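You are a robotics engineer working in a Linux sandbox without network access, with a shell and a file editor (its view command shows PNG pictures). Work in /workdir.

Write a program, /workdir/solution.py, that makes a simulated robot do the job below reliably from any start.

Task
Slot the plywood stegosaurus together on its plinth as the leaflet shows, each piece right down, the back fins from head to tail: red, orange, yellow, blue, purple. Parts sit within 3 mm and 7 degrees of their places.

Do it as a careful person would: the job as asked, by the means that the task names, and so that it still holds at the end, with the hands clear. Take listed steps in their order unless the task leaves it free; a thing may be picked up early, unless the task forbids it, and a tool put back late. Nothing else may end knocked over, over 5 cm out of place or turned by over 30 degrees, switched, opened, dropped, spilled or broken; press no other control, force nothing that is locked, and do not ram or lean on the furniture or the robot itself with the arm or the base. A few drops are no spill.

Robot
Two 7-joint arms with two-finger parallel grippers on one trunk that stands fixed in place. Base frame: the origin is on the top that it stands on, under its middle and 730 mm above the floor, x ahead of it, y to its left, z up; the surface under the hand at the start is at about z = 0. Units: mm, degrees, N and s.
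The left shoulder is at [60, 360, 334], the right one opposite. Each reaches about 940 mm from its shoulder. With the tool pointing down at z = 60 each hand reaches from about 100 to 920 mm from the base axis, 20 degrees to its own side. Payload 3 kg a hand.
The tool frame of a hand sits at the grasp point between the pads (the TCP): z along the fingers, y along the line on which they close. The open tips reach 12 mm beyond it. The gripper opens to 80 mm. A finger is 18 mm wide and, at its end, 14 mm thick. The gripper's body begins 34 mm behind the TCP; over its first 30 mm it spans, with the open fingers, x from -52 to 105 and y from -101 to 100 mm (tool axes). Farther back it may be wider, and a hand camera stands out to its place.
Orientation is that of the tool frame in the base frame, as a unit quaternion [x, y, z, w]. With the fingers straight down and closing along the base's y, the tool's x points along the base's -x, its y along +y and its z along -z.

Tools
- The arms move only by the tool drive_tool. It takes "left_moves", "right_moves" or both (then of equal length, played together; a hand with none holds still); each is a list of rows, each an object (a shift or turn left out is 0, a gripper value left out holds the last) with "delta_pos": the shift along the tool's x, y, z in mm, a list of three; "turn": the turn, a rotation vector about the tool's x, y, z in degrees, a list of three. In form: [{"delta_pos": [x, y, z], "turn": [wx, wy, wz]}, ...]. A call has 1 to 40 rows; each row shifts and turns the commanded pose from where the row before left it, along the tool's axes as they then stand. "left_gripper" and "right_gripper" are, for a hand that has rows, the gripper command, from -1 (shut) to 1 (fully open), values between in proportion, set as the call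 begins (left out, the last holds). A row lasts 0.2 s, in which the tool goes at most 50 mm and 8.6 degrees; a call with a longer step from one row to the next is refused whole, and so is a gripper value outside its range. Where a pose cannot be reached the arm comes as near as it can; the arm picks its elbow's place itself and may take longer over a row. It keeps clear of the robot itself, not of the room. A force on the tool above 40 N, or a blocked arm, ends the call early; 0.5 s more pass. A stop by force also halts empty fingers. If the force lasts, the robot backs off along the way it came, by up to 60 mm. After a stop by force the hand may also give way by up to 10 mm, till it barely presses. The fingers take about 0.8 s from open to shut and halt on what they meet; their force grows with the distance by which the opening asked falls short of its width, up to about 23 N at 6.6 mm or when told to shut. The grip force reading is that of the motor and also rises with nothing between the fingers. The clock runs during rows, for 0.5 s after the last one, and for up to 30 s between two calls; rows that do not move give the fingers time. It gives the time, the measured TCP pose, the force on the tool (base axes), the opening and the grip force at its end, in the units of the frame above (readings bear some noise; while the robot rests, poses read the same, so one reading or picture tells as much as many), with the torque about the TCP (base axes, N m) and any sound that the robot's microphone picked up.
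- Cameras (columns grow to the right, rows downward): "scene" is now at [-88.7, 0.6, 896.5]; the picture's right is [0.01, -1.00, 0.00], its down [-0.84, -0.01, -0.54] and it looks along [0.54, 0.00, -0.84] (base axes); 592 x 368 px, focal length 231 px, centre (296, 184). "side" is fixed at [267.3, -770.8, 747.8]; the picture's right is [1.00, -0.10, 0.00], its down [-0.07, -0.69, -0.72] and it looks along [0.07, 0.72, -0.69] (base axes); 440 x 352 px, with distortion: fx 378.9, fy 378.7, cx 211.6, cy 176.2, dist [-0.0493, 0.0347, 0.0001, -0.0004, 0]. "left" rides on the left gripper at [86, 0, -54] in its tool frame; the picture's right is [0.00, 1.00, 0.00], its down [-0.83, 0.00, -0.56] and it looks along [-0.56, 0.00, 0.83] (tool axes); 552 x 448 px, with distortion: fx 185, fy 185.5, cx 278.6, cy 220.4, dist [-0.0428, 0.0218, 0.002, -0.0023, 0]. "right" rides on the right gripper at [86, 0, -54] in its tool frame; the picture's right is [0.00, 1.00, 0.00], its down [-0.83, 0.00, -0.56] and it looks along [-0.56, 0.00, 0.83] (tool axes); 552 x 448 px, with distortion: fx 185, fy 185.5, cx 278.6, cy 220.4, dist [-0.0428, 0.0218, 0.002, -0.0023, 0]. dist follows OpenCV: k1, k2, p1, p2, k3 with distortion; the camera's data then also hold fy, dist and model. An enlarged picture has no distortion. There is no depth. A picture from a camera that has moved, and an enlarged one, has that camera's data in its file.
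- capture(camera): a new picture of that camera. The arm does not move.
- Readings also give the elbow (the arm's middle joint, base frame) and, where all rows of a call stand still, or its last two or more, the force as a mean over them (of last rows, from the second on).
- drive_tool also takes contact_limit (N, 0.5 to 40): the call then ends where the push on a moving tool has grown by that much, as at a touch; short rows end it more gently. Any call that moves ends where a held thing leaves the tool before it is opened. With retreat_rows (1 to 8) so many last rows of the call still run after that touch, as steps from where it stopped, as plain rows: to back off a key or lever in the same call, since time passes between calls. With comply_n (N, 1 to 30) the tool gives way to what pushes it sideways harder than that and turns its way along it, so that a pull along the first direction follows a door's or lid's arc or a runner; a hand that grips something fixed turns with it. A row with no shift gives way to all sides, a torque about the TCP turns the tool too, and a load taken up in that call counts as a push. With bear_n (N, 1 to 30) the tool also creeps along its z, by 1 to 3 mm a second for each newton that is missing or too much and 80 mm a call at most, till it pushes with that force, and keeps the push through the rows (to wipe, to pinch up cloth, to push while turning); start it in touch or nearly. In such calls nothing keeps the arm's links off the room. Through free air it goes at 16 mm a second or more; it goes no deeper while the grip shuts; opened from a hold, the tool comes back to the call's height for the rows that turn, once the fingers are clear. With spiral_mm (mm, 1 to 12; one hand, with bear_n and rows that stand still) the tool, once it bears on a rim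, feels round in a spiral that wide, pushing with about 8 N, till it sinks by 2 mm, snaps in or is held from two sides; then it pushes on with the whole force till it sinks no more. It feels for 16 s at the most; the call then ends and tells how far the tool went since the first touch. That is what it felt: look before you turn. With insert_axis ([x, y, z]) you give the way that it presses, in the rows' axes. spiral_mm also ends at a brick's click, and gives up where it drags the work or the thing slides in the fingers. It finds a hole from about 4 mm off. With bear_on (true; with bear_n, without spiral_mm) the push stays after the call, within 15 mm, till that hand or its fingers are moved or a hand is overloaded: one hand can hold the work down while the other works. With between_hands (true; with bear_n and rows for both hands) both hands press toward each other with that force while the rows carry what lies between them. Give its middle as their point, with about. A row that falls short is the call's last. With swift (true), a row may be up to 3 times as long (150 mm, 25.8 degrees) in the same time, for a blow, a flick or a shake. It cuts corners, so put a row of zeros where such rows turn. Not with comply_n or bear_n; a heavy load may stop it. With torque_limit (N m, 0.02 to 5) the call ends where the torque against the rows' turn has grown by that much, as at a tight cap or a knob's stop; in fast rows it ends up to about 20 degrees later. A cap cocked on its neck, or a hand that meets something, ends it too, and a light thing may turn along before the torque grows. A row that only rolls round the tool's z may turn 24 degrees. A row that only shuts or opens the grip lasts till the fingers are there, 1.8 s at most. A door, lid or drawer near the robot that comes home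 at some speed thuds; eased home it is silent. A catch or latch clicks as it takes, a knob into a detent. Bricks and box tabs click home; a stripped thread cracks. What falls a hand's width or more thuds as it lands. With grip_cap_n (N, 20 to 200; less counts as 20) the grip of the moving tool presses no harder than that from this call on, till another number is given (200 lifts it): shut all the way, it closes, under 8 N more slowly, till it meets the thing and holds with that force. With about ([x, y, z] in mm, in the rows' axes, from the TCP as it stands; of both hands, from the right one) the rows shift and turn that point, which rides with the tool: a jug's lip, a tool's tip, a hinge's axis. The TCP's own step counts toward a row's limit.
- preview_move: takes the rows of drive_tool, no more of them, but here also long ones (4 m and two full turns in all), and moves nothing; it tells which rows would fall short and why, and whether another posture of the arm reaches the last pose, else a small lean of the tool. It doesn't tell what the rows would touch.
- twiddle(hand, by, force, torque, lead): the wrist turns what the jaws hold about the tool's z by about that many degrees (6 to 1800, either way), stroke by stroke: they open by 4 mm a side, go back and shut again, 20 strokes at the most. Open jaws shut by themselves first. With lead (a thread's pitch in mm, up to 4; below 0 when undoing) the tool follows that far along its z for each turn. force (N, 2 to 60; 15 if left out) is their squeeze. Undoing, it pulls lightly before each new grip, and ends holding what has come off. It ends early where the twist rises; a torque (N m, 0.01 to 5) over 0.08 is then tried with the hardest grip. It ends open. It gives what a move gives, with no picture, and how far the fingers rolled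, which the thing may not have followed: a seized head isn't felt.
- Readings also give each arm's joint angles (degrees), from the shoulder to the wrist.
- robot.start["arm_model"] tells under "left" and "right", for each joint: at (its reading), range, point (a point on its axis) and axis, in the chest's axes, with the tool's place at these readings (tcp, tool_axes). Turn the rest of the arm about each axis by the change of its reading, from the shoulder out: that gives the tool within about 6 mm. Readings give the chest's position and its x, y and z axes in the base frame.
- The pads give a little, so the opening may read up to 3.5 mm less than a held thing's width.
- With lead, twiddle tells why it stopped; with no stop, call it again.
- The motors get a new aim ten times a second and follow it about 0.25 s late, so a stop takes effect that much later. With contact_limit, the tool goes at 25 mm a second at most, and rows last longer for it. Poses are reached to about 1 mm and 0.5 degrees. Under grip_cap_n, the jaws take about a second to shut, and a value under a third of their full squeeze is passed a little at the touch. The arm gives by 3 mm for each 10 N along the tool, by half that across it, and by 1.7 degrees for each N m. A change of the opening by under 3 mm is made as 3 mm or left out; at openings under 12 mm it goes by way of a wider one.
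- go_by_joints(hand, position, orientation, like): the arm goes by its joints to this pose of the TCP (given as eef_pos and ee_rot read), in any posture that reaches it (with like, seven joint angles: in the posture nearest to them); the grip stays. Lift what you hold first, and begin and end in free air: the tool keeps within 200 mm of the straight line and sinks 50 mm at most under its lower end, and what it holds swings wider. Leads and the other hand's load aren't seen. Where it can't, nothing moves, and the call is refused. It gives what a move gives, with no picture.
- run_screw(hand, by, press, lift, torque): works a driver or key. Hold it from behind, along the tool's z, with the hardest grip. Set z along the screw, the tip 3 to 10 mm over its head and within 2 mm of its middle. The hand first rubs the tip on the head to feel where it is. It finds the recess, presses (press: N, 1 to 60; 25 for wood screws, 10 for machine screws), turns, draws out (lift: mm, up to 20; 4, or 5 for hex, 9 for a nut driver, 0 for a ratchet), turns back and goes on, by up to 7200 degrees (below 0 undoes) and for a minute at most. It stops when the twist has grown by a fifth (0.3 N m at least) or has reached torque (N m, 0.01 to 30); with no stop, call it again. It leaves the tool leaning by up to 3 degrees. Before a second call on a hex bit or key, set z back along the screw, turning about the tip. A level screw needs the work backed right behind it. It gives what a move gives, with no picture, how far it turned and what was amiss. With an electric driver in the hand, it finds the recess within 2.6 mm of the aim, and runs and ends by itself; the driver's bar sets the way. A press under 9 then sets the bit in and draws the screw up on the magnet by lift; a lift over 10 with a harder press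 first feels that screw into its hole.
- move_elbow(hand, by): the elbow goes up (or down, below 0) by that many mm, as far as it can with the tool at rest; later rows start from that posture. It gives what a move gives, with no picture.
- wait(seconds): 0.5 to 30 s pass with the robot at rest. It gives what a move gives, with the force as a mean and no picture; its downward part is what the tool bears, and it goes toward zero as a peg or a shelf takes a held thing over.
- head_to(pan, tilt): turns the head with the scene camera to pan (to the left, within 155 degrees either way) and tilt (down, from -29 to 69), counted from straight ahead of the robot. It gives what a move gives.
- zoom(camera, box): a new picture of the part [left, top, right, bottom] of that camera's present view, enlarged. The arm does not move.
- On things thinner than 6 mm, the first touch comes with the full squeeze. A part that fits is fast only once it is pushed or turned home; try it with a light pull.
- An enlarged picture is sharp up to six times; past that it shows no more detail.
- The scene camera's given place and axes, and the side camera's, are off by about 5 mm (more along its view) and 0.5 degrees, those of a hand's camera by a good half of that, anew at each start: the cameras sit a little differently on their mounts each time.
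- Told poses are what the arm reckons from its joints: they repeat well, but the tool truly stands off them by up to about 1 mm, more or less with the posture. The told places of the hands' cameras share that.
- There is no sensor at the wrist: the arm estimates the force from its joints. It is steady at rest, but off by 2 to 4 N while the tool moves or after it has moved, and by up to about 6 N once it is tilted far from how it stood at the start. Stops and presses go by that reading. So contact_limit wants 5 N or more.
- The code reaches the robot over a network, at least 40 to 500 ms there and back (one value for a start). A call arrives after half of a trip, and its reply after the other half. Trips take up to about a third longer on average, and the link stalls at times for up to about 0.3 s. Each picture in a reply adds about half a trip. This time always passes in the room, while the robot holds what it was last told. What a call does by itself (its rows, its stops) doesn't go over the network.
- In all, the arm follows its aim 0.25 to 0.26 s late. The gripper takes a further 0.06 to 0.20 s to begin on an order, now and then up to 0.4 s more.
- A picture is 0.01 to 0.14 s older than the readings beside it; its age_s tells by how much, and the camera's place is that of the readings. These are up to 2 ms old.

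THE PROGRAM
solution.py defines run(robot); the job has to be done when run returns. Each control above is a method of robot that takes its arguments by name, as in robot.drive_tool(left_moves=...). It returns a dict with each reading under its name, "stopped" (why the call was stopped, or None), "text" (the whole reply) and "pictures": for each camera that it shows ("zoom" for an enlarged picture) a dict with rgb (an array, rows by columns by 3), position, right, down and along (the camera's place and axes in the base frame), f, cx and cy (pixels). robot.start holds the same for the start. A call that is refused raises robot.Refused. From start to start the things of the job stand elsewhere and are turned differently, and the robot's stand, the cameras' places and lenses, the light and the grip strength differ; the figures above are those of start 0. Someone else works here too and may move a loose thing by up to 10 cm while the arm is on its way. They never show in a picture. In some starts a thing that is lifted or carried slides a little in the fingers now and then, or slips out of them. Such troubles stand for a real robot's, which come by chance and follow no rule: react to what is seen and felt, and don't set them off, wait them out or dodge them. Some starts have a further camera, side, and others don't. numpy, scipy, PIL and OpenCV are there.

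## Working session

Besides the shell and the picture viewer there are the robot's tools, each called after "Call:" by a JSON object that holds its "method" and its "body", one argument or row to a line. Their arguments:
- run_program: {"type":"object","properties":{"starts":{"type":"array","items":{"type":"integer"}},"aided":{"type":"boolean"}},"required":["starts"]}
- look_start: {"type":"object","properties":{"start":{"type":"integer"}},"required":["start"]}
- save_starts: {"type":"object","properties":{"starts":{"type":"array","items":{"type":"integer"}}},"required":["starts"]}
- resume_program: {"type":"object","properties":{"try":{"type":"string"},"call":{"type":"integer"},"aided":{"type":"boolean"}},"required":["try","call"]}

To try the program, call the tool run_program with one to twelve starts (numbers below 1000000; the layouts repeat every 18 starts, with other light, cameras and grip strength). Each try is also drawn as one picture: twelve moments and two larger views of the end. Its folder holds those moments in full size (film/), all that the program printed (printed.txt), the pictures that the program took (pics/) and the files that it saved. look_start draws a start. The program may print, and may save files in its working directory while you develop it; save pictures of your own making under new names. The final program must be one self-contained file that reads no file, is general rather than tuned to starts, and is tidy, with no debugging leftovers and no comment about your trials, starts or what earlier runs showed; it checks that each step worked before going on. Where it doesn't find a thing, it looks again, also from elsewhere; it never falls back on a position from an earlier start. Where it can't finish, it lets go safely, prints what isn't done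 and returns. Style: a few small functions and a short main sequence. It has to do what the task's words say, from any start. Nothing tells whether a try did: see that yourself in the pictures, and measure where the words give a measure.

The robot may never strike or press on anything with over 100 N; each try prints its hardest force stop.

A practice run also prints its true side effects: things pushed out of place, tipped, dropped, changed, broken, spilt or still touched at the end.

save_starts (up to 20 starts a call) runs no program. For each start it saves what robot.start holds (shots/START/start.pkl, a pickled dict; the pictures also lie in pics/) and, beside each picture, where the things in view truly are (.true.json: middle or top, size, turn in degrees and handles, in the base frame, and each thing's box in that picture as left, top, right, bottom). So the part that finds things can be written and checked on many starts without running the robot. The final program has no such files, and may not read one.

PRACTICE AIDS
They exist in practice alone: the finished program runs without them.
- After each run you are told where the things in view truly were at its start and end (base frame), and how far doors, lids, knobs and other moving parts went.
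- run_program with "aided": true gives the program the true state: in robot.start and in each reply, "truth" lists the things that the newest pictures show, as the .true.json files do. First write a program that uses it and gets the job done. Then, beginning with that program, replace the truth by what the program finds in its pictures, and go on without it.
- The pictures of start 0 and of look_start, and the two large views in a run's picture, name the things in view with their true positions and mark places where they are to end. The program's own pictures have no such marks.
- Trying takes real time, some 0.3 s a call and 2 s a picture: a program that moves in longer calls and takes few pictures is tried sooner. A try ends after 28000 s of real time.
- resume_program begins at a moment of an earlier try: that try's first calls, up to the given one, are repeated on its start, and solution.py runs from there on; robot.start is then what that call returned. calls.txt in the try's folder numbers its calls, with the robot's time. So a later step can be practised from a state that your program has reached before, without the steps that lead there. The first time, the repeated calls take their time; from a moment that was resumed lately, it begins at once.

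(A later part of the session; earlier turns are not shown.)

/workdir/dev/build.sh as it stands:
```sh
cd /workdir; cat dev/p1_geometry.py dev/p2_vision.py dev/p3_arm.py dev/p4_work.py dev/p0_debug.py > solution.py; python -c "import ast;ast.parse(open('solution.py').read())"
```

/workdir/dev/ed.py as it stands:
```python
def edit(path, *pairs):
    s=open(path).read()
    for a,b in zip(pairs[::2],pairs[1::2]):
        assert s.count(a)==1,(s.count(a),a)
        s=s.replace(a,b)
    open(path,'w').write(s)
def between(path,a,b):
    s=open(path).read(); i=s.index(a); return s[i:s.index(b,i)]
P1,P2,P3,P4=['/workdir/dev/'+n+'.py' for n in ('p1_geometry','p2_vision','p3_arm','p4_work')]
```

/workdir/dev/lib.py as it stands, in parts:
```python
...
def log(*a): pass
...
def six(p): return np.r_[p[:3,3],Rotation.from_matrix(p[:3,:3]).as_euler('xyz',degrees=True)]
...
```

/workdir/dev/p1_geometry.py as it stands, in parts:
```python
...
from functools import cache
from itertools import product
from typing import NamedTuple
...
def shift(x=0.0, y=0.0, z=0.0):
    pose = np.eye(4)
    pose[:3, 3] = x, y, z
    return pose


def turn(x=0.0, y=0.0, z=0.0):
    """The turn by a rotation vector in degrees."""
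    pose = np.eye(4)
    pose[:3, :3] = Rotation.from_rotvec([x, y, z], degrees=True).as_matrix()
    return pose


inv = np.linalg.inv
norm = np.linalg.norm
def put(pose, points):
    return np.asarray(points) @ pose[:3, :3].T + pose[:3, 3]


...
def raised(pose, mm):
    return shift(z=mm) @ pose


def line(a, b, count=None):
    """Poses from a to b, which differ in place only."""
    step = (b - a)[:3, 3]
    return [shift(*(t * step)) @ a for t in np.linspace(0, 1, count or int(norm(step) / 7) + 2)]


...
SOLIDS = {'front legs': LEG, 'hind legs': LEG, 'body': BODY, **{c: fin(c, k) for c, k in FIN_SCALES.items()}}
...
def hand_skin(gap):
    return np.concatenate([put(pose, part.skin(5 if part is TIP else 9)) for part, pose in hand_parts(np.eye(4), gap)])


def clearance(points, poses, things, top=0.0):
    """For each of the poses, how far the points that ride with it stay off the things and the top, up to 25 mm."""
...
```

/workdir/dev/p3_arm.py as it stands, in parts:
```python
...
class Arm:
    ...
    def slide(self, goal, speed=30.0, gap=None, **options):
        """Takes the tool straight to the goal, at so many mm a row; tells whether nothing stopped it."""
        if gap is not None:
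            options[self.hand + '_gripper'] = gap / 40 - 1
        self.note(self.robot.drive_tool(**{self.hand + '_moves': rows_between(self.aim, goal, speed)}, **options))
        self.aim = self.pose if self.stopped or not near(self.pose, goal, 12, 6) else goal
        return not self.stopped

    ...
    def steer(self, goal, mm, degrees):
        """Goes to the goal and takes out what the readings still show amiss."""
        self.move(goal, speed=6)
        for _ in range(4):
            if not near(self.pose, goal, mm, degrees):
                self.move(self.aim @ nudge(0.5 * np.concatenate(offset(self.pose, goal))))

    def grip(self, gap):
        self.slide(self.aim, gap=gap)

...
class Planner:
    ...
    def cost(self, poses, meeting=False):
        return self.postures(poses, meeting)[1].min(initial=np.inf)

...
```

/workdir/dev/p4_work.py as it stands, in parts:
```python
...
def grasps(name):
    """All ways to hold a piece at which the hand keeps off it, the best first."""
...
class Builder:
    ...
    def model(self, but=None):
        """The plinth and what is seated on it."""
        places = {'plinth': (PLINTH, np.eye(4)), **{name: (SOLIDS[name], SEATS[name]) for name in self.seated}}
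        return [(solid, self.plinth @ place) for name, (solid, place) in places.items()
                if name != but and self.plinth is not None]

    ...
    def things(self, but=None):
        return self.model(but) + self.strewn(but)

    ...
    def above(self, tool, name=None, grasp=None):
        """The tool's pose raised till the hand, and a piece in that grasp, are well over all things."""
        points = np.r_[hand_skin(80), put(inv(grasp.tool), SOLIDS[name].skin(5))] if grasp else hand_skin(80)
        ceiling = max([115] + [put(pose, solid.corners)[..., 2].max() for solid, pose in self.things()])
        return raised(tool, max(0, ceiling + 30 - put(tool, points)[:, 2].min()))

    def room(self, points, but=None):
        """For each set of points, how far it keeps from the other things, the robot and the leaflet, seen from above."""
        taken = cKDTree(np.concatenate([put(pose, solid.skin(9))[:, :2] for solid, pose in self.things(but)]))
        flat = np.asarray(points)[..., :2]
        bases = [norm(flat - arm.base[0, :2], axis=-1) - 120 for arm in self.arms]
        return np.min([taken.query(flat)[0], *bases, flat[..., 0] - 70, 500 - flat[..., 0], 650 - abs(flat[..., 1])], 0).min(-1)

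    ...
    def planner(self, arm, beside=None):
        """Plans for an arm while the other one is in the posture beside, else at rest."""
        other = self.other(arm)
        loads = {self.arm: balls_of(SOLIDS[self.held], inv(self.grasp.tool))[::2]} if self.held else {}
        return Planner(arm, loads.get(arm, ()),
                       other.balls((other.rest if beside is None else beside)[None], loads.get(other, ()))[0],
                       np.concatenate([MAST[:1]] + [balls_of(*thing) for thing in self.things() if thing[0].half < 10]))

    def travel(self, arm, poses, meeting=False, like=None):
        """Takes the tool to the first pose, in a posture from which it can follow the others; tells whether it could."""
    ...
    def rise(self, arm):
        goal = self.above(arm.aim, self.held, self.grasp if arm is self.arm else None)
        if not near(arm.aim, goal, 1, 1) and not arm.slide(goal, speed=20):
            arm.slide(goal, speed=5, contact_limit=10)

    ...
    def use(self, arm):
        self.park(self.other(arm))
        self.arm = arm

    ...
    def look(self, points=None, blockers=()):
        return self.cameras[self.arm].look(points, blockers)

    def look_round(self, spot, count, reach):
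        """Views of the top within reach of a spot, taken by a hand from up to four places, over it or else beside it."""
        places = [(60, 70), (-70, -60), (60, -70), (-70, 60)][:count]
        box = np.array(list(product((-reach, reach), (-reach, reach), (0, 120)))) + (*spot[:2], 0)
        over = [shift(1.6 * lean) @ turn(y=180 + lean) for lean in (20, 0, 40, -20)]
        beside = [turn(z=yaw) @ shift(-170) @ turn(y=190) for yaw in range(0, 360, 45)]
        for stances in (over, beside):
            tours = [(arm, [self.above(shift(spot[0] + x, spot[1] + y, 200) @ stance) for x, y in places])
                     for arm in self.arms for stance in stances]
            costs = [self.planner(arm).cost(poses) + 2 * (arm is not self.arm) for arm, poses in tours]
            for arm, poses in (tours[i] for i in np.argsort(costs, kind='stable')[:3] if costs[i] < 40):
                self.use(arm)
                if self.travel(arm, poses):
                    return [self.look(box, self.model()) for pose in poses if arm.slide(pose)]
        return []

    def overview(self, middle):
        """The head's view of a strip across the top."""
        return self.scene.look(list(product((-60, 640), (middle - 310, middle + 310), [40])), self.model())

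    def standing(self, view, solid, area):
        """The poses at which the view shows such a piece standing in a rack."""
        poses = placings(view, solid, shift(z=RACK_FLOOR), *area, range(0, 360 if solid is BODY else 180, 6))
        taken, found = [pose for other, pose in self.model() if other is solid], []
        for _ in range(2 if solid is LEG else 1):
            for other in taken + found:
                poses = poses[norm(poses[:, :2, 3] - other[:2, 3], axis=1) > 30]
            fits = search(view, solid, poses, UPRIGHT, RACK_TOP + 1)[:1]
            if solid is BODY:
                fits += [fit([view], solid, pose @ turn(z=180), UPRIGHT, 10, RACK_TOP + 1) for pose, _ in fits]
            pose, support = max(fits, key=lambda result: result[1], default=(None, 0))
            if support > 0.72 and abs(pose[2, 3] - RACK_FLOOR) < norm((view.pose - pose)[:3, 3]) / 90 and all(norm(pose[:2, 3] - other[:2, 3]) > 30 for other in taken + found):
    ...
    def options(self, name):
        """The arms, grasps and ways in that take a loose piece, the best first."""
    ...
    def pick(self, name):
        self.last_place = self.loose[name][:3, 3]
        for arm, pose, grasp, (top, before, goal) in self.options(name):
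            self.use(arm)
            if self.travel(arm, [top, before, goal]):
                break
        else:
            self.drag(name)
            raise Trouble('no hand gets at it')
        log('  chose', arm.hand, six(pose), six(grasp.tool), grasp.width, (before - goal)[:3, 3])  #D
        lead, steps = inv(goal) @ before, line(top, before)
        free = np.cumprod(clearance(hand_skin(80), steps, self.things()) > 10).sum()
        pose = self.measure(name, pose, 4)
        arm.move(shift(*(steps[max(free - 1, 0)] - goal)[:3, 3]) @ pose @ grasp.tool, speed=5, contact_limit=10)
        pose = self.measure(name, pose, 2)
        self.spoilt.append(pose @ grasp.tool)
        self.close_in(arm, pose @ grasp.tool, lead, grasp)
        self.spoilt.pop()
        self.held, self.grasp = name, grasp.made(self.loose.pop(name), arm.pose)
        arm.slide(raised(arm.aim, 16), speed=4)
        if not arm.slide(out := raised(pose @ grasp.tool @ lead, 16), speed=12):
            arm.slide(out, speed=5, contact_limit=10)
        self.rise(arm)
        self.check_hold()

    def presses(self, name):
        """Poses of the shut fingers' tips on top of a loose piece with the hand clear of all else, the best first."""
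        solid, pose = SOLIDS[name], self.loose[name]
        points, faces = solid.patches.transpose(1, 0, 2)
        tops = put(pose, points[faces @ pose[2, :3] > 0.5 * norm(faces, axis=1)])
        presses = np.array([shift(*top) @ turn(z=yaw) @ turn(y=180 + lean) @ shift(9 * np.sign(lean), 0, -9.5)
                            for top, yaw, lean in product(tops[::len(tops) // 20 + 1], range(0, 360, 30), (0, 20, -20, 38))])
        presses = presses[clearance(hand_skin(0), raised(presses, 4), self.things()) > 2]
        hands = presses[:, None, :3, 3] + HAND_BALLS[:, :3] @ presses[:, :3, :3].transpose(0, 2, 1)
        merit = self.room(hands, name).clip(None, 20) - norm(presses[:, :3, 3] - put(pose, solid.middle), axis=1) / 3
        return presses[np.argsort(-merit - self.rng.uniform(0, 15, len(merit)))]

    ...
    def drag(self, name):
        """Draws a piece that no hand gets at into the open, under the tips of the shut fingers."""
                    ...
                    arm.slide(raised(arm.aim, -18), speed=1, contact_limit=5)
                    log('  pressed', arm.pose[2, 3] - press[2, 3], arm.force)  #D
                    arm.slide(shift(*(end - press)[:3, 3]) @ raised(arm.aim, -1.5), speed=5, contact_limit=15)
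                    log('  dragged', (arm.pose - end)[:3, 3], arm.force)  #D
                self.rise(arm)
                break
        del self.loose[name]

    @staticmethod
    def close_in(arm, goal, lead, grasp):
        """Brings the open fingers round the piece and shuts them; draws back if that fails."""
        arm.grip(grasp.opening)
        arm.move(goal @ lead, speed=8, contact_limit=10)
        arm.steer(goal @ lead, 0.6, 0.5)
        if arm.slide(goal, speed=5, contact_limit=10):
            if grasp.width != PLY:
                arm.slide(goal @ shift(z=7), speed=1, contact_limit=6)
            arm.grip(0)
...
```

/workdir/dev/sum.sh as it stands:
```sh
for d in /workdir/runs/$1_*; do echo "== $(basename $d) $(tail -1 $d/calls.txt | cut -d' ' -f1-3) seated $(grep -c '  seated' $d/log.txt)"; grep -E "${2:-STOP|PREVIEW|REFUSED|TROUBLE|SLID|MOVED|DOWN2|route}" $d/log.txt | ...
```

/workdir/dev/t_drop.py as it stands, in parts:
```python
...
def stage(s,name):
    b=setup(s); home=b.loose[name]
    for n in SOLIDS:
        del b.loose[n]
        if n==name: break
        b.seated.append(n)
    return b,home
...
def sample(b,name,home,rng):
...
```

```bash
cd /workdir; sh dev/sum.sh 028 'PLAN|INJECT|STOP|REFUSED|TROUBLE|SLID|DOWN2|route|DRAGS|pressed|dragged|TUMBLE|hints|PASSES|SET DOWN|AMISS' 200
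```

```text
== 028_start200 633 851.6 s seated 14
PLAN {'body': np.str_('way')}
  DOWN2 12.76 [-0.1  0.5 -0.7]
  DOWN2 14.51 [-0.4  2.9  2.7]
  DOWN2 0.64 [0.4 4.  3.2]
INJECT body way [389.7   8.5 224.5]
TROUBLE body injected drop [389.6   8.4 224.3] 0.0
  hints [(0.55, array([411., -43.])), (0.15, array([390., -61.])), (0.1, array([ 483., -241.]))]
  TUMBLE [386.92 -61.88  24.74   0.05   0.05 -90.01] [386.88 -61.92  69.74] 0.98
== 028_start201 1365 2094.5 s seated 13
PLAN {'hind legs': np.str_('seat'), 'body': np.str_('way'), 'yellow': np.str_('low'), 'blue': np.str_('lift')}
    REFUSED left [138.14 165.6  218.37] [ 131.84   23.89 -104.54  161.43   50.85  112.74   10.32]
    REFUSED left [140.35 204.87 218.17] [ 153.67   50.07 -123.06  167.74   48.27  112.21   -1.23]
    REFUSED left [170.82 201.05 259.4 ] [ 142.47   24.31 -116.53  153.11   32.62  116.   -163.49]
    REFUSED left [140.35 204.87 218.17] [ 153.52   50.15 -122.91  167.72   48.31  112.27 -181.34]
    REFUSED left [207.69 214.51 245.25] [ 120.94   29.69 -120.    163.62   51.44  117.18 -172.15]
    REFUSED left [242.25 237.99 238.29] [ 114.      0.02 -129.74  162.61   48.29  106.19 -143.02]
  DOWN2 0.44 [ 0.2 -1.6  4. ]
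INJECT hind legs seat [ 251.9 -150.5  218.9]
TROUBLE hind legs injected drop [ 251.9 -150.5  218.9] 0.0
  hints [(0.67, array([ 264., -132.])), (0.65, array([ 204., -168.]))]
  TUMBLE [ 237.04 -149.78   23.85    0.11   10.6    -0.32] [ 246.14 -149.92   72.5 ] 0.96
TROUBLE hind legs the left hand did not get there (stopped in row 22 (left hand): the force on the tool changed by as much as was asked; the commanded pose now lies on the row's line, as far along as 
  SLID [  0.51  -0.02 -25.77   0.05  -0.37  -0.07] 0.98 8.5
INJECT body way [300.7 -95.4 211.5]
TROUBLE body injected drop [301.2 -95.2 211.4] 0.0
  hints [(0.37, array([ 301., -113.])), (0.19, array([301., -98.])), (0.08, array([ 214., -305.]))]
  TUMBLE [ 296.28 -115.09   33.72   14.03    0.86  -86.96] [ 285.42 -116.32   77.37] 0.28
  TUMBLE [294.81 -81.93  30.16  12.72   0.15 -87.19] [284.92 -82.53  74.06] 0.26
  TUMBLE [296.39 -96.59  32.07  13.7   -0.04 -87.47] [285.74 -97.02  75.79] 0.94
INJECT yellow low [ 258.5 -100.   217.4]
TROUBLE yellow injected drop [ 258.4 -100.   217.4] 0.0
  hints [(0.9, array([ 159., -172.])), (0.9, array([219., -40.])), (0.59, array([  72., -172.])), (0.22, array([300., -67.]))]
  TUMBLE [239.36 -99.85 135.61  -0.03   0.24  -0.06] [239.5  -99.83 169.46] 0.96
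INJECT blue lift [ 309.6 -327.   224.3]
TROUBLE blue injected drop [ 309.7 -327.   224. ] 0.0
  hints [(0.97, array([ 286., -270.])), (0.95, array([ 280., -273.]))]
  TUMBLE [ 279.93 -294.65    5.48  -90.26    0.      3.23] [ 278.13 -262.73    5.33] 0.9
DRAGS blue [(14.7, 'l', array([130.,   0.])), (14.7, 'r', array([130.,   0.])), (22.7, 'r', array([130.,   0.]))]
  pressed 1.51 [ 0.4 -1.9  2.8]
  dragged [-1.23  0.1  -0.59] [-1.7 -2.9  2.3]
TROUBLE blue no hand gets at it [ 425.5 -268.6  246.8] 0.0
  hints [(0.85, array([ 285., -275.]))]
  TUMBLE [ 286.34 -294.96    5.14   90.22    0.15 -176.74] [ 284.52 -263.04    5.02] 0.84
DRAGS blue [(17.8, 'r', array([130.,   0.])), (22.4, 'l', array([130.,   0.])), (25.9, 'r', array([130.,   0.]))]
  pressed 3.23 [-0.7  0.1 -2.1]
    STOP right stopped in row 2 (right hand): the force on the tool passed its limit at 43 N (the readings are from after the stop); the commanded pose is now the measured one [ 300.8 -256.4   23.7] 0
  dragged [-128.38    0.54    2.13] [-0.7 -0.6 -2. ]
TROUBLE blue no hand gets at it [ 300.3 -256.3  246.2] 0.0
  hints [(0.89, array([ 291., -266.])), (0.86, array([ 285., -272.]))]
  TUMBLE [ 284.87 -294.31    5.35  -90.39   -0.13    3.17] [ 283.1  -262.39    5.14] 0.89
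DRAGS blue [(25.5, 'r', array([130.,   0.])), (25.9, 'r', array([130.,   0.])), (28.0, 'l', array([130.,   0.]))]
  pressed 1.53 [ 1.3  0.4 -0.5]
  dragged [-1.25  0.55  0.53] [ 1.8  0.8 -1. ]
TROUBLE blue no hand gets at it [ 436.8 -239.   247.5] 0.0
  hints [(0.84, array([ 284., -272.]))]
  TUMBLE [ 285.03 -294.11    5.6   -90.38   -0.09    3.11] [ 283.29 -262.18    5.39] 0.9
DRAGS blue [(19.3, 'r', array([130.,   0.])), (23.5, 'r', array([130.,   0.])), (23.5, 'l', array([130.,   0.]))]
  pressed 1.67 [ 1.2  0.2 -0.6]
  dragged [ 0.11  0.23 -0.33] [-0.5  1.2  0.3]
TROUBLE blue no hand gets at it [ 438.1 -255.9  245.5] 0.0
  hints [(0.84, array([ 287., -271.]))]
  TUMBLE [ 286.37 -293.94    5.34  -90.1    -0.36    2.84] [ 284.78 -262.01    5.28] 0.9
DRAGS blue [(16.5, 'r', array([130.,   0.])), (19.5, 'l', array([130.,   0.])), (27.0, 'r', array([130.,   0.]))]
  pressed 1.84 [ 2.3  0.5 -0.6]
  dragged [0.79 0.12 0.44] [ 1.2  0.5 -1.8]
TROUBLE blue no hand gets at it [ 424.5 -255.7  246.2] 0.0
  hints [(0.9, array([ 295., -265.])), (0.89, array([ 289., -271.]))]
  TUMBLE [ 288.46 -293.9     5.43  -90.08   -0.09    2.82] [ 286.88 -261.97    5.38] 0.91
DRAGS blue [(23.7, 'r', array([130.,   0.])), (24.7, 'l', array([130.,   0.])), (28.5, 'r', array([130.,   0.]))]
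  pressed 1.59 [ 1.1 -0.1  1.1]
  dragged [-1.43  1.    0.89] [ 0.9  1.2 -1.4]
TROUBLE blue no hand gets at it [ 421.7 -257.4  246.6] 0.0
  hints [(0.9, array([ 298., -267.])), (0.88, array([ 292., -273.]))]
  TUMBLE [ 290.25 -293.96    5.58   90.52    0.23 -177.21] [ 288.7  -262.03    5.29] 0.9
DRAGS blue [(18.3, 'r', array([130.,   0.])), (18.6, 'r', array([130.,   0.])), (19.7, 'l', array([130.,   0.]))]
    STOP right stopped in row 13 (right hand): the force on the tool passed its limit at 60 N (the readings are from after the stop); the commanded pose is now the measured one [ 295.5 -249.    23.6] 
  pressed 1.84 [ 0.4 -0.5 -0.2]
    STOP right stopped in row 5 (right hand): the force on the tool passed its limit at 40 N (the readings are from after the stop); the commanded pose is now the measured one [ 309.4 -249.5   23.7] 0
  dragged [-116.38   -0.34    1.94] [ 1.2  0.5 -0.1]
TROUBLE blue no hand gets at it [ 309.1 -249.8  245.6] 0.0
  hints [(0.89, array([ 297., -264.])), (0.88, array([ 291., -273.]))]
  TUMBLE [ 290.52 -293.65    5.98  -90.52    0.17    2.78] [ 288.97 -261.72    5.69] 0.9
DRAGS blue [(20.9, 'r', array([130.,   0.])), (27.1, 'r', array([130.,   0.])), (27.3, 'r', array([130.,   0.]))]
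  pressed 1.3 [ 1.6  0.  -0.6]
  dragged [ 1.18 -0.02 -0.1 ] [ 2.3  0.8 -0.9]
TROUBLE blue no hand gets at it [ 435.5 -263.1  245.9] 0.0
  hints [(0.85, array([ 292., -272.])), (0.11, array([ 343., -251.]))]
  TUMBLE [ 293.98 -293.56    5.75  -90.46   -0.07    2.91] [ 292.36 -261.63    5.49] 0.91
DRAGS blue [(29.4, 'r', array([130.,   0.])), (29.8, 'r', array([130.,   0.])), (32.0, 'r', array([130.,   0.]))]
  pressed 1.18 [ 2.4  0.9 -0.9]
  dragged [-0.07  0.39 -0.72] [ 1.   2.4 -2.8]
TROUBLE blue no hand gets at it [ 438.7 -244.6  246.7] 0.0
  hints [(0.85, array([ 292., -270.])), (0.1, array([ 343., -246.]))]
  TUMBLE [ 294.59 -293.61    5.86  -90.46   -0.25    2.81] [ 293.03 -261.68    5.6 ] 0.89
DRAGS blue [(21.3, 'r', array([130.,   0.])), (21.3, 'l', array([130.,   0.])), (29.8, 'r', array([130.,   0.]))]
  pressed 1.66 [ 2.7 -0.8 -1. ]
    STOP right stopped in row 8 (right hand): the force on the tool passed its limit at 40 N (the readings are from after the stop); the commanded pose is now the measured one [ 344.4 -267.1   21.3] 0
  dragged [-97.75   0.26   1.56] [ 2.8 -0.9  1.7]
TROUBLE blue no hand gets at it [ 344.9 -267.1  243.6] 0.0
  hints [(0.86, array([ 307., -273.])), (0.33, array([ 346., -252.]))]
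  TUMBLE [ 307.56 -294.48    5.17   90.33   -0.09 -177.16] [ 305.97 -262.55    4.99] 0.9
  SLID [-8.08 -0.5   3.27  0.28  3.45  0.8 ] 0.99 26.3
PASSES blue [27.0, 27.0, 27.0, 27.0, 31.4] [27.0, 27.1, 27.1, 27.1, 27.2, 27.3]
PASSES blue [1.5, 1.5, 2.0, 2.0, 3.0] [1.6, 1.6, 1.8, 1.8, 1.8, 1.8]
  SLID [ 0.14 -0.05 -0.64 -0.22  4.38 -0.07] 0.99 8.5
  DOWN2 5.42 [1.1 1.2 1.6]
  SLID [-2.6  -0.41 -1.61 -0.08  4.61 -0.53] 1.0 8.3
== 028_start202 805 1156.6 s seated 12
PLAN {'body': np.str_('way'), 'red': np.str_('seat'), 'orange': np.str_('low'), 'yellow': np.str_('low')}
INJECT body way [365.1 149.7 212.9]
TROUBLE body injected drop [365.3 149.8 212.8] 0.0
  hints [(0.47, array([389., 180.])), (0.25, array([365., 129.])), (0.05, array([452., -21.]))]
  TUMBLE [364.82 145.18   5.61   0.18   1.58 -86.53] [364.75 143.93  50.59] 0.6
  TUMBLE [364.51 153.08   0.68  -0.06   0.05 -86.55] [364.56 153.04  45.68] 0.95
INJECT red seat [309.4 183.8 235.9]
TROUBLE red injected drop [309.4 183.7 235.8] 0.0
  hints [(0.97, array([321., 109.])), (0.93, array([405., 253.])), (0.76, array([246., 106.])), (0.55, array([480., 250.]))]
  TUMBLE [290.67 179.71 110.79  -9.44   1.15   5.39] [290.78 183.97 136.23] 0.19
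  TUMBLE [292.08 198.33 180.94 162.57   6.25  -1.7 ] [289.18 190.68 156.47] 0.64
  TUMBLE [289.43 178.88 122.74  -8.79  -1.1    0.19] [288.93 182.82 148.23] 0.53
  hints [(0.64, array([366, 210]))]
  TUMBLE [ 310.41  184.24  140.69   68.08   70.82 -112.42] [284.82 184.96 143.86] 0.55
  hints [(0.72, array([363, 210]))]
  TUMBLE [310.53 184.45 140.27 -70.2  -68.53  68.39] [284.97 185.83 143.46] 0.57
  hints []
  hints []
  hints []
  hints [(0.95, array([311, 205])), (0.85, array([239, 217])), (0.75, array([389, 334])), (0.66, array([461, 355]))]
  TUMBLE [ 289.53  178.62  122.56   20.64    1.18 -179.52] [288.96 187.7  146.69] 1.0
INJECT orange low [309.9 142.2 209.6]
TROUBLE orange injected drop [309.8 142.2 209.6] 0.0
  hints [(0.96, array([274.,  61.])), (0.95, array([337., 208.])), (0.88, array([193.,  55.])), (0.48, array([478., 235.]))]
  TUMBLE [289.   142.33 130.17   0.27   0.16   0.39] [289.08 142.19 160.26] 0.97
INJECT yellow low [310.1 100.4 217. ]
TROUBLE yellow injected drop [310.1 100.4 217. ] 0.0
  hints [(0.97, array([280.,  22.])), (0.96, array([346., 172.])), (0.83, array([193.,  16.])), (0.36, array([436., 154.]))]
  TUMBLE [289.29  99.97 136.03  -0.06   0.29   0.56] [289.46 100.01 169.88] 0.98
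== 028_start204 869 1349.6 s seated 6
PLAN {'body': np.str_('seat'), 'blue': np.str_('way'), 'purple': np.str_('top')}
  DOWN2 0.25 [-0.6 -0.6  3.2]
INJECT body seat [ 289.9 -128.4  210.1]
TROUBLE body injected drop [ 288.9 -128.3  210.1] 0.0
  hints [(0.45, array([ 262., -218.])), (0.26, array([ 289., -170.])), (0.18, array([190., -20.])), (0.12, array([376.,  22.]))]
  TUMBLE [ 289.33 -149.97   76.26   -0.49   -0.15  -90.24] [ 289.72 -149.85  121.26] 0.98
INJECT blue way [ 327.3 -308.6  281. ]
TROUBLE blue injected drop [ 327.2 -308.5  280.9] 0.0
  hints [(0.91, array([ 351., -362.])), (0.89, array([ 345., -368.]))]
  TUMBLE [ 324.43 -371.64    6.65  -90.72    0.21  -74.18] [ 355.19 -362.92    6.25] 0.96
PASSES blue [22.3, 23.8, 23.9, 25.4, 31.5] [22.5, 22.5, 22.6, 22.6, 22.7, 22.7]
INJECT purple top [ 210.  -524.   278.2]
TROUBLE purple injected drop [ 210.  -524.   278.1] 0.0
  hints [(0.81, array([  39., -524.])), (0.79, array([  33., -527.]))]
  hints []
  hints []
  hints [(0.22, array([  21, -513]))]
  hints [(0.66, array([  39, -519])), (0.63, array([  36, -525]))]
  hints [(0.37, array([  38, -508])), (0.35, array([  35, -514])), (0.05, array([515, -67]))]
  TUMBLE [559.05 -54.54 122.17 141.35   3.08  87.21] [576.26 -56.54 100.59] 0.08
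  hints [(0.11, array([ 704, -203]))]
  TUMBLE [593.67 -34.87 140.48 102.28  -7.86  -0.75] [594.12 -61.92 134.65] 0.0
  hints []
  hints [(0.06, array([  69, -511]))]
  hints []
  hints [(0.06, array([515, -45]))]
  TUMBLE [567.08 -57.79 115.6  134.16  10.92  82.43] [586.27 -64.03  96.67] 0.06
  hints [(0.28, array([ 686, -159])), (0.09, array([524, -60]))]
  TUMBLE [ 599.74  -15.12  103.51    9.66   46.26 -142.69] [581.25 -23.38 122.37] 0.0
  TUMBLE [ 596.47  -52.05  103.94 -138.7    -6.03  -99.1 ] [614.16 -57.09  83.26] 0.13
  hints [(0.73, array([  31, -539])), (0.12, array([  70, -536]))]
```

```bash
cd /workdir && for d in runs/0*; do if ! grep -q PLAN $d/log.txt 2>/dev/null; then grep -H -E "^LOST" $d/printed.txt 2>/dev/null | sed 's/runs\///; s/\/printed.txt//' ; grep -H -E "left the tool|leaves the tool|left the|no longer" $d/log.txt 2>/dev/null | sed 's/runs\///; s/\/log.txt//' | cut -c1-30,100-330 | head -3; fi; done | tail -50; cat dev/t_drag.py; cat dev/t_drop.py
```

```text
021_start3:LOST red [ 311. -369.  127.] stopped in row 3 (left hand): the held thing left the tool; the commanded pose is now the measured one
021_start3:    STOP left stopppose is now the measured one [ 311.  -369.4  127.1] 0.0 [ 0.9 -0.1  0. ] 209.4 None
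021_start3:TROUBLE red the lefg left the tool; the commanded pose is now the measured one) [ 311.  -369.4  127.1] 0.0
021_start4:LOST front legs [258. 281. 183.] stopped in row 4 (right hand): the held thing left the tool; the commanded pose is now the measured one
021_start4:    STOP right stopd pose is now the measured one [258.4 280.9 183.2] 0.0 [ 0.5 -0.4 -1.7] 52.2 None
021_start4:TROUBLE front legs held thing left the tool; the commanded pose is now the measured one) [258.4 280.9 183.2] 0.0
021_start9:LOST front legs [325. 279. 227.] stopped (right hand): the held thing left the tool; the commanded pose is now the measured one
021_start9:    STOP right stop now the measured one [324.8 279.4 227.1] 0.0 [-0.5  0.4  0.3] 48.4 None
021_start9:TROUBLE front legs thing left the tool; the commanded pose is now the measured one) [324.8 279.4 227.1] 0.0
022_start12:LOST orange [ 236. -425.  240.]
022_start12:LOST orange [ 252. -519.  210.]
022_start12:LOST orange [ 398. -392.  300.]
022_start12:    STOP right stoed pose is now the measured one [ 236.1 -424.6  118.1] 0.0 [5.  2.9 0.5] 418.8 None
022_start12:    STOP right stoed pose is now the measured one [ 251.6 -518.9   81.6] 0.0 [1.8 1.9 1.9] 475.2 None
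022_start12:    STOP right stos now the measured one [ 397.6 -391.8  300.4] 0.0 [1.9 1.5 2.2] 544.5 None
022_start8:LOST purple [ 311. -244.  191.]
022_start8:    STOP left stopppose is now the measured one [ 311.4 -244.   191.3] 0.0 [-1.1  0.3 -2.4] 687.5 None
023_start19:LOST hind legs [224. 128. 218.]
023_start19:LOST red [ 365. -346.  236.]
023_start19:LOST blue [ 385. -306.  278.]
023_start19:    STOP right stoed pose is now the measured one [223.8 128.7 144.7] 0.0 [ 0.6  0.7 -1.1] 227.9 None
023_start19:    STOP right stoed pose is now the measured one [ 365.  -346.   112.4] 0.0 [ 1.  -0.3 -2. ] 472.6 None
023_start19:    STOP right stoed pose is now the measured one [ 385.1 -306.1  219.3] 0.0 [ 1.1 -0.2 -3.4] 837.1 None
023_start21:LOST hind legs [ 250. -150.  191.]
023_start21:    STOP left stop pose is now the measured one [ 250.1 -150.4  191.1] 0.0 [ 0.7 -0.2 -0.4] 246.0 None
023_start21:TROUBLE hind legs ld thing left the tool; the commanded pose is now the measured one) [ 250.1 -150.4  191.1] 0.0
023_start23:LOST front legs [375. 355. 217.]
023_start23:LOST purple [ 414. -295.  279.]
023_start23:    STOP left stop pose is now the measured one [374.6 354.5 149.6] 0.0 [0.1 1.3 1.1] 108.1 None
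023_start23:    STOP left stop pose is now the measured one [ 415.2 -293.9  122.5] 0.0 [-1.2 -1.1  1.4] 927.4 None
023_start28:    STOP right stoed pose is now the measured one [ 290.8 -105.6  209.2] 0.0 [-2.4  1.6  0. ] 467.7 None
023_start29:LOST orange [ 243. -402.  238.]
023_start29:    STOP right stoed pose is now the measured one [ 243.6 -402.2  117. ] 0.0 [-0.6  0.4  0. ] 415.6 None
exec(open('/workdir/dev/t_drop.py').read().split("if __name__=='__main__':\n    for seed")[0])
for seed in map(int,sys.argv[1:]):
    rng=np.random.default_rng(seed); s=int(rng.integers(18)); name=list(SOLIDS)[seed%8]
    b,home=stage(s,name); p,kind=sample(b,name,home,rng); b.loose[name]=p; row=f'{seed} {s} {name.split()[0]} {kind} {put(p,SOLIDS[name].middle)[:2].round()}'
    for k in range(3):
        L=[]; log=lambda *a: L.append(a); t=time.time(); d=b.drags(name)
        if not d: row+=f' NODRAG({len(b.presses(name))}) {time.time()-t:.0f}s'; break
        step=(d[0][1][2]-d[0][1][1])[:3,3]; row+=f' drag {L[-1][2][0]} {time.time()-t:.0f}s'.replace('array','')
        p=shift(*step)@p; low=raised(p,-put(p,SOLIDS[name].skin(5))[:,2].min()+.1)
        b.loose[name]=p=low if clearance(SOLIDS[name].skin(5),low,b.things(name),-9)>-1 else p
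        o=b.options(name); row+=f' -> {L[-1][3][:1]}'
        if o: break
    print(row,flush=True)
exec(open('/workdir/dev/t_opt.py').read().split("if __name__")[0])
def stage(s,name):
    b=setup(s); home=b.loose[name]
    for n in SOLIDS:
        del b.loose[n]
        if n==name: break
        b.seated.append(n)
    return b,home
def E(v): 
    p=shift(*v[:3]); p[:3,:3]=Rotation.from_euler('xyz',v[3:],degrees=True).as_matrix(); return p
def sample(b,name,home,rng):
    S=SOLIDS[name]; solid=b.things()
    while True:
        c=home[:2,3] if rng.random()<.7 else (b.plinth@SEATS[name])[:2,3]
        c=c+rng.normal(size=2)*(90,55); kind=rng.choice(['flat','flat','flat','up'])
        yaw=yaw_of(home)+rng.normal()*(15 if name=='body' or kind=='up' else 90)+180*rng.integers(2)*(name!='body')
        for z in (0,24.3,30.3):
            p=shift(*c,z+4.6)@turn(z=yaw)@turn(x=rng.choice((90,-90)))@shift(*-S.middle) if kind=='flat' else shift(*c,z+.1)@turn(z=yaw)
            pts=put(p,S.skin(5))
            if pts[:,0].min()<-80 or (pts[:,0].max()>460 and pts[pts[:,0]>460,1].max()>b.plinth[1,3]+80) or min(norm(pts[:,:2]-q,axis=1).min()-r for q,r in (((60,360),95),((60,-360),95),((0,0),55)))<0: break
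            if clearance(S.skin(5),p,solid,-9)>-.2:
                if z==0 or clearance(np.array([[*c,z-3.]]),np.eye(4),solid,-99)<-2: return p,kind+str(int(z))
                break
if __name__=='__main__':
    for seed in range(int(sys.argv[1]),int(sys.argv[2])):
        rng=np.random.default_rng(seed); s=int(rng.integers(18)); name=list(SOLIDS)[seed%8]
        b,home=stage(s,name); p,kind=sample(b,name,home,rng); b.loose[name]=p
        L=[]; log=lambda *a: L.append(a); t=time.time(); o=b.options(name)
        print(seed,s,name.split()[0],kind,put(p,SOLIDS[name].middle)[:2].round(),L[-1][3][:1] or 'NONE',round(time.time()-t),flush=True)
```

```bash
cd /workdir && cat dev/t_opt.py | head -40; cat > dev/t_look.py <<'E'
exec(open('/workdir/dev/t_drop.py').read().split("if __name__=='__main__':\n    for seed")[0])
b,home=stage(204%18,'purple')
places = [(60, 70), (-70, -60), (60, -70), (-70, 60)]
over = [shift(1.6 * lean) @ turn(y=180 + lean) for lean in (20, 0, 40, -20)]
beside = [turn(z=yaw) @ shift(-170) @ turn(y=190) for yaw in range(0, 360, 45)]
for spot in ((33,-527),(-40,-500),(-50,-200),(60,-200),(100,-100),(170,-360),(60,-480),(0,120)):
    print(spot)
    for st in (over,beside):
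        arm=b.arms[int(spot[1]<0)]
        print('  ',[ [int(min(99,b.planner(arm).cost([b.above(shift(spot[0] + x, spot[1] + y, 200) @ s)]))) for x,y in places] for s in st])
E
sh dev/build.sh; time python dev/t_look.py
```

```text
exec(open('/workdir/dev/lib.py').read()); exec(open('/workdir/dev/p4_work.py').read())
sys.path.insert(0,'/workdir/dev'); from layouts import *
PL={0:(290,-50),3:(240,-100),5:(290,50),8:(290,50),11:(290,0),15:(290,100)}
def setup(s):
    b=Builder(Fake(s))
    for a in b.arms:
        a.posture=a.rest
    T=truth(s); p=[t['centre'][:2] for t in T if t['name']=='slate plinth'] or [PL[s]]
    b.plinth=shift(*p[0],0)@turn(z=-90); legs=['front legs','hind legs']
    for t in T:
        n=legs.pop(0) if t['name']=='leg piece' else 'body' if t['name']=='stegosaurus body' else t['name'].split()[0] if 'back fin' in t['name'] else None
        if n:
            b.loose[n]=shift(*t['centre'][:2],12)@turn(z=t['yaw'])@shift(-2.5*(n=='body')); b.racks[n]=RACKS[SOLIDS[n]],raised(b.loose[n],-12)
    return b
if __name__=='__main__':
  print([np.degrees(a.rest).round() for a in setup(0).arms]); t=time.time(); print({n:len(grasps(n)) for n in SOLIDS},time.time()-t)
  for s in map(int,sys.argv[1:]):
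    b=setup(s); row=''
    for n in SOLIDS:
        L=[]; log=lambda *a: L.append(a); t=time.time()
        o=b.options(n)
        if o:
            arm,pose,g,way=o[0]; b.arm=arm
            row+=f' |{n[:3]} {L[-1][3][0][0]}{arm.hand[0]} {g.tool[0,3]:.0f},{g.tool[2,3]:.0f},{np.degrees(np.arctan2(-g.tool[0,2],-g.tool[2,2])):.0f}{"" if abs((way[1]-way[2])[2,3]-45)<.01 else "b"} {time.time()-t:.0f}s'
        else: row+=f' |{n} NONE'
        del b.loose[n]; b.seated.append(n)
    print(s,row,flush=True)
(33, -527)
   [[99, 26, 1, 99], [99, 10, 13, 99], [17, 8, 0, 99], [99, 0, 15, 15]]
   [[99, 0, 6, 14], [99, 0, 0, 9], [99, 99, 99, 8], [99, 0, 0, 99], [99, 24, 1, 99], [99, 99, 99, 99], [99, 99, 99, 99], [99, 99, 99, 99]]
(-40, -500)
   [[99, 99, 99, 99], [99, 14, 99, 99], [99, 99, 5, 99], [99, 0, 5, 2]]
   [[99, 0, 7, 1], [99, 0, 0, 1], [99, 32, 59, 3], [99, 0, 0, 99], [99, 99, 26, 99], [99, 99, 99, 99], [99, 99, 99, 99], [99, 2, 99, 6]]
(-50, -200)
   [[99, 99, 99, 99], [99, 99, 99, 1], [3, 99, 99, 99], [99, 0, 99, 0]]
   [[0, 0, 99, 0], [99, 2, 99, 0], [99, 99, 99, 99], [99, 99, 99, 99], [11, 99, 99, 99], [99, 99, 99, 99], [99, 6, 99, 99], [99, 0, 99, 0]]
(60, -200)
   [[2, 99, 99, 99], [28, 99, 99, 99], [0, 99, 10, 12], [99, 99, 99, 47]]
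   [[99, 99, 99, 0], [99, 99, 99, 99], [99, 99, 99, 99], [99, 99, 99, 99], [0, 99, 99, 25], [0, 99, 16, 99], [99, 99, 99, 99], [99, 28, 99, 99]]
(100, -100)
   [[0, 99, 1, 99], [99, 99, 99, 99], [0, 9, 0, 99], [99, 99, 99, 99]]
   [[99, 7, 99, 99], [50, 99, 99, 5], [27, 99, 99, 99], [0, 99, 99, 12], [0, 99, 0, 0], [0, 40, 0, 8], [3, 99, 58, 99], [99, 99, 99, 99]]
(170, -360)
   [[2, 99, 1, 99], [99, 99, 99, 99], [0, 37, 0, 39], [99, 99, 99, 99]]
   [[99, 99, 99, 99], [99, 99, 99, 99], [99, 99, 4, 99], [4, 99, 0, 99], [0, 99, 0, 99], [0, 99, 6, 99], [6, 99, 99, 99], [99, 99, 99, 99]]
(60, -480)
   [[99, 99, 5, 99], [99, 99, 99, 99], [25, 37, 0, 99], [99, 5, 99, 99]]
   [[99, 9, 99, 99], [99, 0, 1, 99], [99, 2, 13, 99], [99, 2, 0, 99], [99, 99, 4, 99], [99, 99, 99, 99], [99, 99, 99, 99], [99, 99, 99, 99]]
(0, 120)
   [[99, 99, 99, 99], [99, 99, 99, 99], [9, 99, 4, 99], [99, 6, 99, 0]]
   [[99, 0, 99, 0], [99, 6, 99, 0], [99, 99, 99, 99], [2, 99, 0, 99], [99, 99, 0, 99], [99, 99, 12, 99], [99, 99, 99, 99], [99, 0, 12, 13]]
real	0m15.236s
user	0m14.722s
sys	0m0.273s
```

```bash
cd /workdir && cp dev/p4_work.py dev/p4_v5.py && cat > /tmp/e.py <<'E'
exec(open('dev/ed.py').read())
edit(P4, between(P4, '    def look_round(', '    def overview('), '''    def look_round(self, spot, count, reach):
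        """Views of the top within reach of a spot, taken by a hand from up to four places over it."""
        places = [(60, 70), (-70, -60), (60, -70), (-70, 60)][:count]
        box = np.array(list(product((-reach, reach), (-reach, reach), (0, 120)))) + (*spot[:2], 0)
        tours = [(arm, [self.above(shift(spot[0] + x + 1.6 * lean, spot[1] + y, 200) @ turn(y=180 + lean)) for x, y in places])
                 for arm in self.arms for lean in (20, 0, 40, -20)]
        for arm, poses in self.easiest(tours)[:3]:
            self.use(arm)
            if self.travel(arm, poses):
                return [self.look(box, self.model()) for pose in poses if arm.slide(pose)]
        return self.look_from_aside(spot, count, box)

    def look_from_aside(self, spot, count, box):
        """The same where the robot itself is in the way, from wherever a hand gets."""
        stands, views = [], []
        for arm, (pose,) in self.easiest([(arm, [self.above(shift(*spot[:2], 200) @ turn(z=yaw) @ shift(ahead) @ turn(y=190))])
                                          for arm in self.arms for yaw in range(0, 360, 30) for ahead in (40, -60, -160)]):
            eye = (pose @ self.cameras[arm].mount)[:3, 3]
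            if len(stands) < 2 * count and len(views) < count and all(norm(eye - stand) > 90 for stand in stands):
                stands.append(eye)
                self.use(arm)
                if self.travel(arm, [pose]):
                    views.append(self.look(box, self.model()))
        return views

    def easiest(self, tours):
        """Those pairs of an arm and its poses that the arm follows well, the easiest first."""
        costs = [self.planner(arm).cost(poses) + 2 * (arm is not self.arm) for arm, poses in tours]
        return [tours[i] for i in np.argsort(costs, kind='stable') if costs[i] < 40]

''')
edit(P4, between(P4, '    def presses(', '    @staticmethod\n    def close_in'), '''    def tracks(self, name):
        """Ways to shove a loose piece into the open, as a frame behind it whose x leads there and a length."""
        solid, pose, others, tracks = SOLIDS[name], self.loose[name], self.things(but=name), []
        skin, middle = put(pose, solid.skin(5)), put(pose, solid.patches[:, 0]).mean(0)
        least = min(0, clearance(skin, np.eye(4), others)) - 1.5
        for angle, length in product(range(0, 360, 15), (50, 90, 140)):
            track = shift(*middle[:2], np.clip(middle[2] - 2, 4, 40)) @ turn(z=angle)
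            step, (ahead, aside, _) = shift(*(length * track[:3, 0])), put(inv(track), skin).T
            if clearance(skin, line(np.eye(4), step), others).min() > least:
                back = ahead[abs(aside) < 20].min() - 24
                lack = max(0, 70 - self.room(put(step, skin), name)) + length / 15 + self.rng.uniform(0, 8)
                tracks.append((lack, track @ shift(back), length + 12))
        return [track[1:] for track in sorted(tracks, key=lambda track: track[0])]

    def shoves(self, name):
        """The arms and the tool's poses (high, behind the piece, done) for such shoves with the shut fingers."""
        hands = np.array([turn(z=yaw) @ turn(y=180 + lean) @ shift(9 * np.sign(lean), 0, -9.5)
                          for lean, yaw in product((0, 20, -20, 38, 52), range(0, 360, 30))])
        for track, length in self.tracks(name):
            step, tours = shift(*(length * track[:3, 0])), []
            for start in (track @ hands)[clearance(hand_skin(0), track @ hands, self.things()) > 2.5]:
                top = self.above(start)
                way = line(start, step @ start) + line(step @ start, step @ top)
                if (len(tours) < 12 and clearance(hand_skin(0), line(top, start), self.things()).min() > 2
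                        and clearance(hand_skin(0), way, self.things(but=name)).min() > 2):
                    tours += [(arm, [top, start, step @ start]) for arm in self.arms]
            yield from self.easiest(tours)[:2]

    def shove(self, name):
        """Shoves a piece that no hand gets at into the open."""
        for arm, (top, start, end) in islice(self.shoves(name), 8):
            log('SHOVE', name, arm.hand, six(start), (end - start)[:2, 3])  #D
            self.use(arm)
            if self.travel(arm, [top, start, end]):
                arm.grip(0)
                self.last_place = end[:3, 3]
                if arm.slide(raised(start, 12), speed=5, contact_limit=10):
                    arm.steer(raised(start, 12), 1, 1)
                    if arm.slide(start, speed=2, contact_limit=6) and arm.slide(end, speed=5, contact_limit=8):
                        arm.slide(shift(*(-10 * (end - start)[:3, 3] / norm((end - start)[:3, 3]))) @ end)
                    log('  shoved', (arm.pose - end)[:3, 3], arm.force)  #D
                self.rise(arm)
                break
        del self.loose[name]

''')
edit(P4, 'self.drag(name)', 'self.shove(name)')
edit(P1, 'from itertools import product', 'from itertools import islice, product')
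E
python /tmp/e.py && sh dev/build.sh && cat > dev/t_shove.py <<'E'
exec(open('/workdir/dev/t_drop.py').read().split("if __name__=='__main__':\n    for seed")[0])
for seed in map(int,sys.argv[1:]):
    rng=np.random.default_rng(seed); s=int(rng.integers(18)); name=list(SOLIDS)[seed%8]
    b,home=stage(s,name); p,kind=sample(b,name,home,rng); b.loose[name]=p; row=f'{seed} {s} {name.split()[0]} {kind} {put(p,SOLIDS[name].middle)[:2].round()}'
    for k in range(3):
        L=[]; log=lambda *a: L.append(a); t=time.time(); d=next(b.shoves(name),None)
        if not d: row+=f' NOSHOVE({len(b.tracks(name))}) {time.time()-t:.0f}s'; break
        step=(d[1][2]-d[1][1])[:3,3]; step=step*(1-12/norm(step)); row+=f' shove {step[:2].round()} {time.time()-t:.0f}s'
        p=shift(*step)@p; low=raised(p,-put(p,SOLIDS[name].skin(5))[:,2].min()+.1)
        b.loose[name]=p=low if clearance(SOLIDS[name].skin(5),low,b.things(name),-9)>-1 else p
        o=b.options(name); row+=f' -> {L[-1][3][:1]}'
        if o: break
    print(row,flush=True)
E
head -20 dev/lib.py; (timeout 560 python dev/t_drop.py 0 64 > /tmp/d0.txt &  timeout 560 python dev/t_drop.py 64 128 > /tmp/d1.txt; wait); cat /tmp/d0.txt /tmp/d1.txt | grep NONE; cat /tmp/d0.txt /tmp/d1.txt | wc -l
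```

```text
import sys,time,pickle,os
for _f in ('p1_geometry','p2_vision','p3_arm'): exec(open(f'/workdir/dev/{_f}.py').read())
def log(*a): pass
np.set_printoptions(suppress=True,linewidth=190,precision=2)
def draw(view,items,sc=1.5,flip=False,gamma=.8):
    im=np.clip(170*np.clip(view.image,0,9)**gamma,0,255).astype(np.uint8)[:448,:,::-1]
    im=cv2.resize(im,None,fx=sc,fy=sc,interpolation=cv2.INTER_CUBIC)
    for it in items:
        solid,pose=it[:2]; e=Edges(view,solid,pose,.5,*it[2:])
        if not len(e.weights): continue
        for q,w,m,k in zip(view.project(put(pose,e.points)),e.weights/(e.lengths+1e-9),e.misses(pose),e.scale):
            c=(255,255,255) if w>.1 and abs(m)<.8+.25*k else (255,0,255)
            cv2.circle(im,(int((q[0]+.5)*sc),int((q[1]+.5)*sc)),1,c,-1)
    return im[::-1,::-1].copy() if flip else im
def mont(ims,cols,out='/workdir/pics/m.png',sc=1):
    H=max(i.shape[0] for i in ims); W=max(i.shape[1] for i in ims); rows=(len(ims)+cols-1)//cols
    M=np.zeros((rows*H,cols*W,3),np.uint8)
    for k,i in enumerate(ims): M[k//cols*H:k//cols*H+i.shape[0],k%cols*W:k%cols*W+i.shape[1]]=i
    cv2.imwrite(out,cv2.resize(M,None,fx=sc,fy=sc,interpolation=cv2.INTER_AREA))
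def six(p): return np.r_[p[:3,3],Rotation.from_matrix(p[:3,:3]).as_euler('xyz',degrees=True)]
3 14 red flat30 [255.  61.] NONE 0
5 12 yellow flat0 [ 140. -247.] NONE 3
6 8 blue flat0 [   3. -144.] NONE 6
7 17 purple up30 [ 196. -118.] NONE 9
9 7 hind up0 [110. 177.] NONE 17
11 2 red flat0 [ 384. -340.] NONE 0
14 2 blue flat30 [336. -36.] NONE 0
43 9 red flat0 [ 196. -283.] NONE 0
48 2 front flat30 [328. -24.] NONE 0
51 6 red up24 [ 223. -364.] NONE 0
67 14 red flat0 [ 178. -280.] NONE 0
68 8 orange flat0 [ 178. -248.] NONE 2
78 13 blue flat30 [256. -52.] NONE 0
83 13 red flat0 [ 180. -230.] NONE 3
87 11 purple flat30 [333.   2.] NONE 0
94 0 blue flat30 [230. -82.] NONE 0
97 2 hind flat30 [303.  63.] NONE 0
99 17 red flat0 [ 209. -172.] NONE 1
103 9 purple up0 [278. -92.] NONE 3
107 1 red flat0 [ 197. -310.] NONE 3
115 11 red up24 [ 202. -303.] NONE 0
116 4 orange flat0 [ 295. -292.] NONE 1
117 2 yellow up0 [ 141. -269.] NONE 15
126 5 blue flat30 [231. 136.] NONE 1
128
```

```bash
cd /workdir && (timeout 560 python dev/t_shove.py 3 5 6 7 9 11 14 43 48 51 67 68 > /tmp/s0.txt 2>&1 &  timeout 560 python dev/t_shove.py 78 83 87 94 97 99 103 107 115 116 117 126 > /tmp/s1.txt 2>&1; wait); cat /tmp/s0.txt /tmp/s1.txt; cat > /tmp/g.py <<'E'
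exec(open('/workdir/dev/t_opt.py').read().split("if __name__")[0])
for n in SOLIDS: print(n, sorted({(g.width) for g in grasps(n)}), [sum(g.width==w for g in grasps(n)) for w in sorted({(g.width) for g in grasps(n)})])
E
python /tmp/g.py
```

```text
3 14 red flat30 [255.  61.] shove [43. 25.] 7s -> [] NOSHOVE(60) 12s
5 12 yellow flat0 [ 140. -247.] NOSHOVE(45) 51s
6 8 blue flat0 [   3. -144.] shove [90.  0.] 8s -> [(31.6, 'l', 39)]
7 17 purple up30 [ 196. -118.] NOSHOVE(58) 21s
9 7 hind up0 [110. 177.] shove [ 0. 50.] 12s -> [] shove [-35.  35.] 36s -> [(24.2, 'l', 9)]
11 2 red flat0 [ 384. -340.] shove [ 13. -48.] 2s -> [(56.2, 'r', 39)]
14 2 blue flat30 [336. -36.] NOSHOVE(22) 5s
43 9 red flat0 [ 196. -283.] NOSHOVE(37) 4s
48 2 front flat30 [328. -24.] shove [ 0. 50.] 2s -> [(56.4, 'l', 23)]
51 6 red up24 [ 223. -364.] NOSHOVE(39) 24s
67 14 red flat0 [ 178. -280.] NOSHOVE(50) 60s
68 8 orange flat0 [ 178. -248.] NOSHOVE(46) 48s
78 13 blue flat30 [256. -52.] shove [ 43. -25.] 6s -> [] NOSHOVE(54) 20s
83 13 red flat0 [ 180. -230.] shove [-48.  13.] 37s -> [] NOSHOVE(67) 81s
87 11 purple flat30 [333.   2.] NOSHOVE(28) 7s
94 0 blue flat30 [230. -82.] NOSHOVE(24) 4s
97 2 hind flat30 [303.  63.] shove [48. 13.] 1s -> [(27.0, 'l', 23)]
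99 17 red flat0 [ 209. -172.] NOSHOVE(27) 1s
103 9 purple up0 [278. -92.] NOSHOVE(32) 5s
107 1 red flat0 [ 197. -310.] NOSHOVE(59) 92s
115 11 red up24 [ 202. -303.] NOSHOVE(32) 18s
116 4 orange flat0 [ 295. -292.] shove [-13.  48.] 10s -> [(100.9, 'l', 26)]
117 2 yellow up0 [ 141. -269.] NOSHOVE(60) 81s
126 5 blue flat30 [231. 136.] NOSHOVE(47) 15s
front legs [9, 23] [72, 36]
hind legs [9, 23] [72, 36]
body [9, 24, 29, 69] [23, 18, 10, 26]
red [9, 39] [160, 20]
orange [9, 26, 39] [140, 20, 16]
yellow [9, 30, 39] [129, 20, 16]
blue [9, 28, 39] [137, 20, 16]
purple [9, 23, 39] [156, 12, 16]
```

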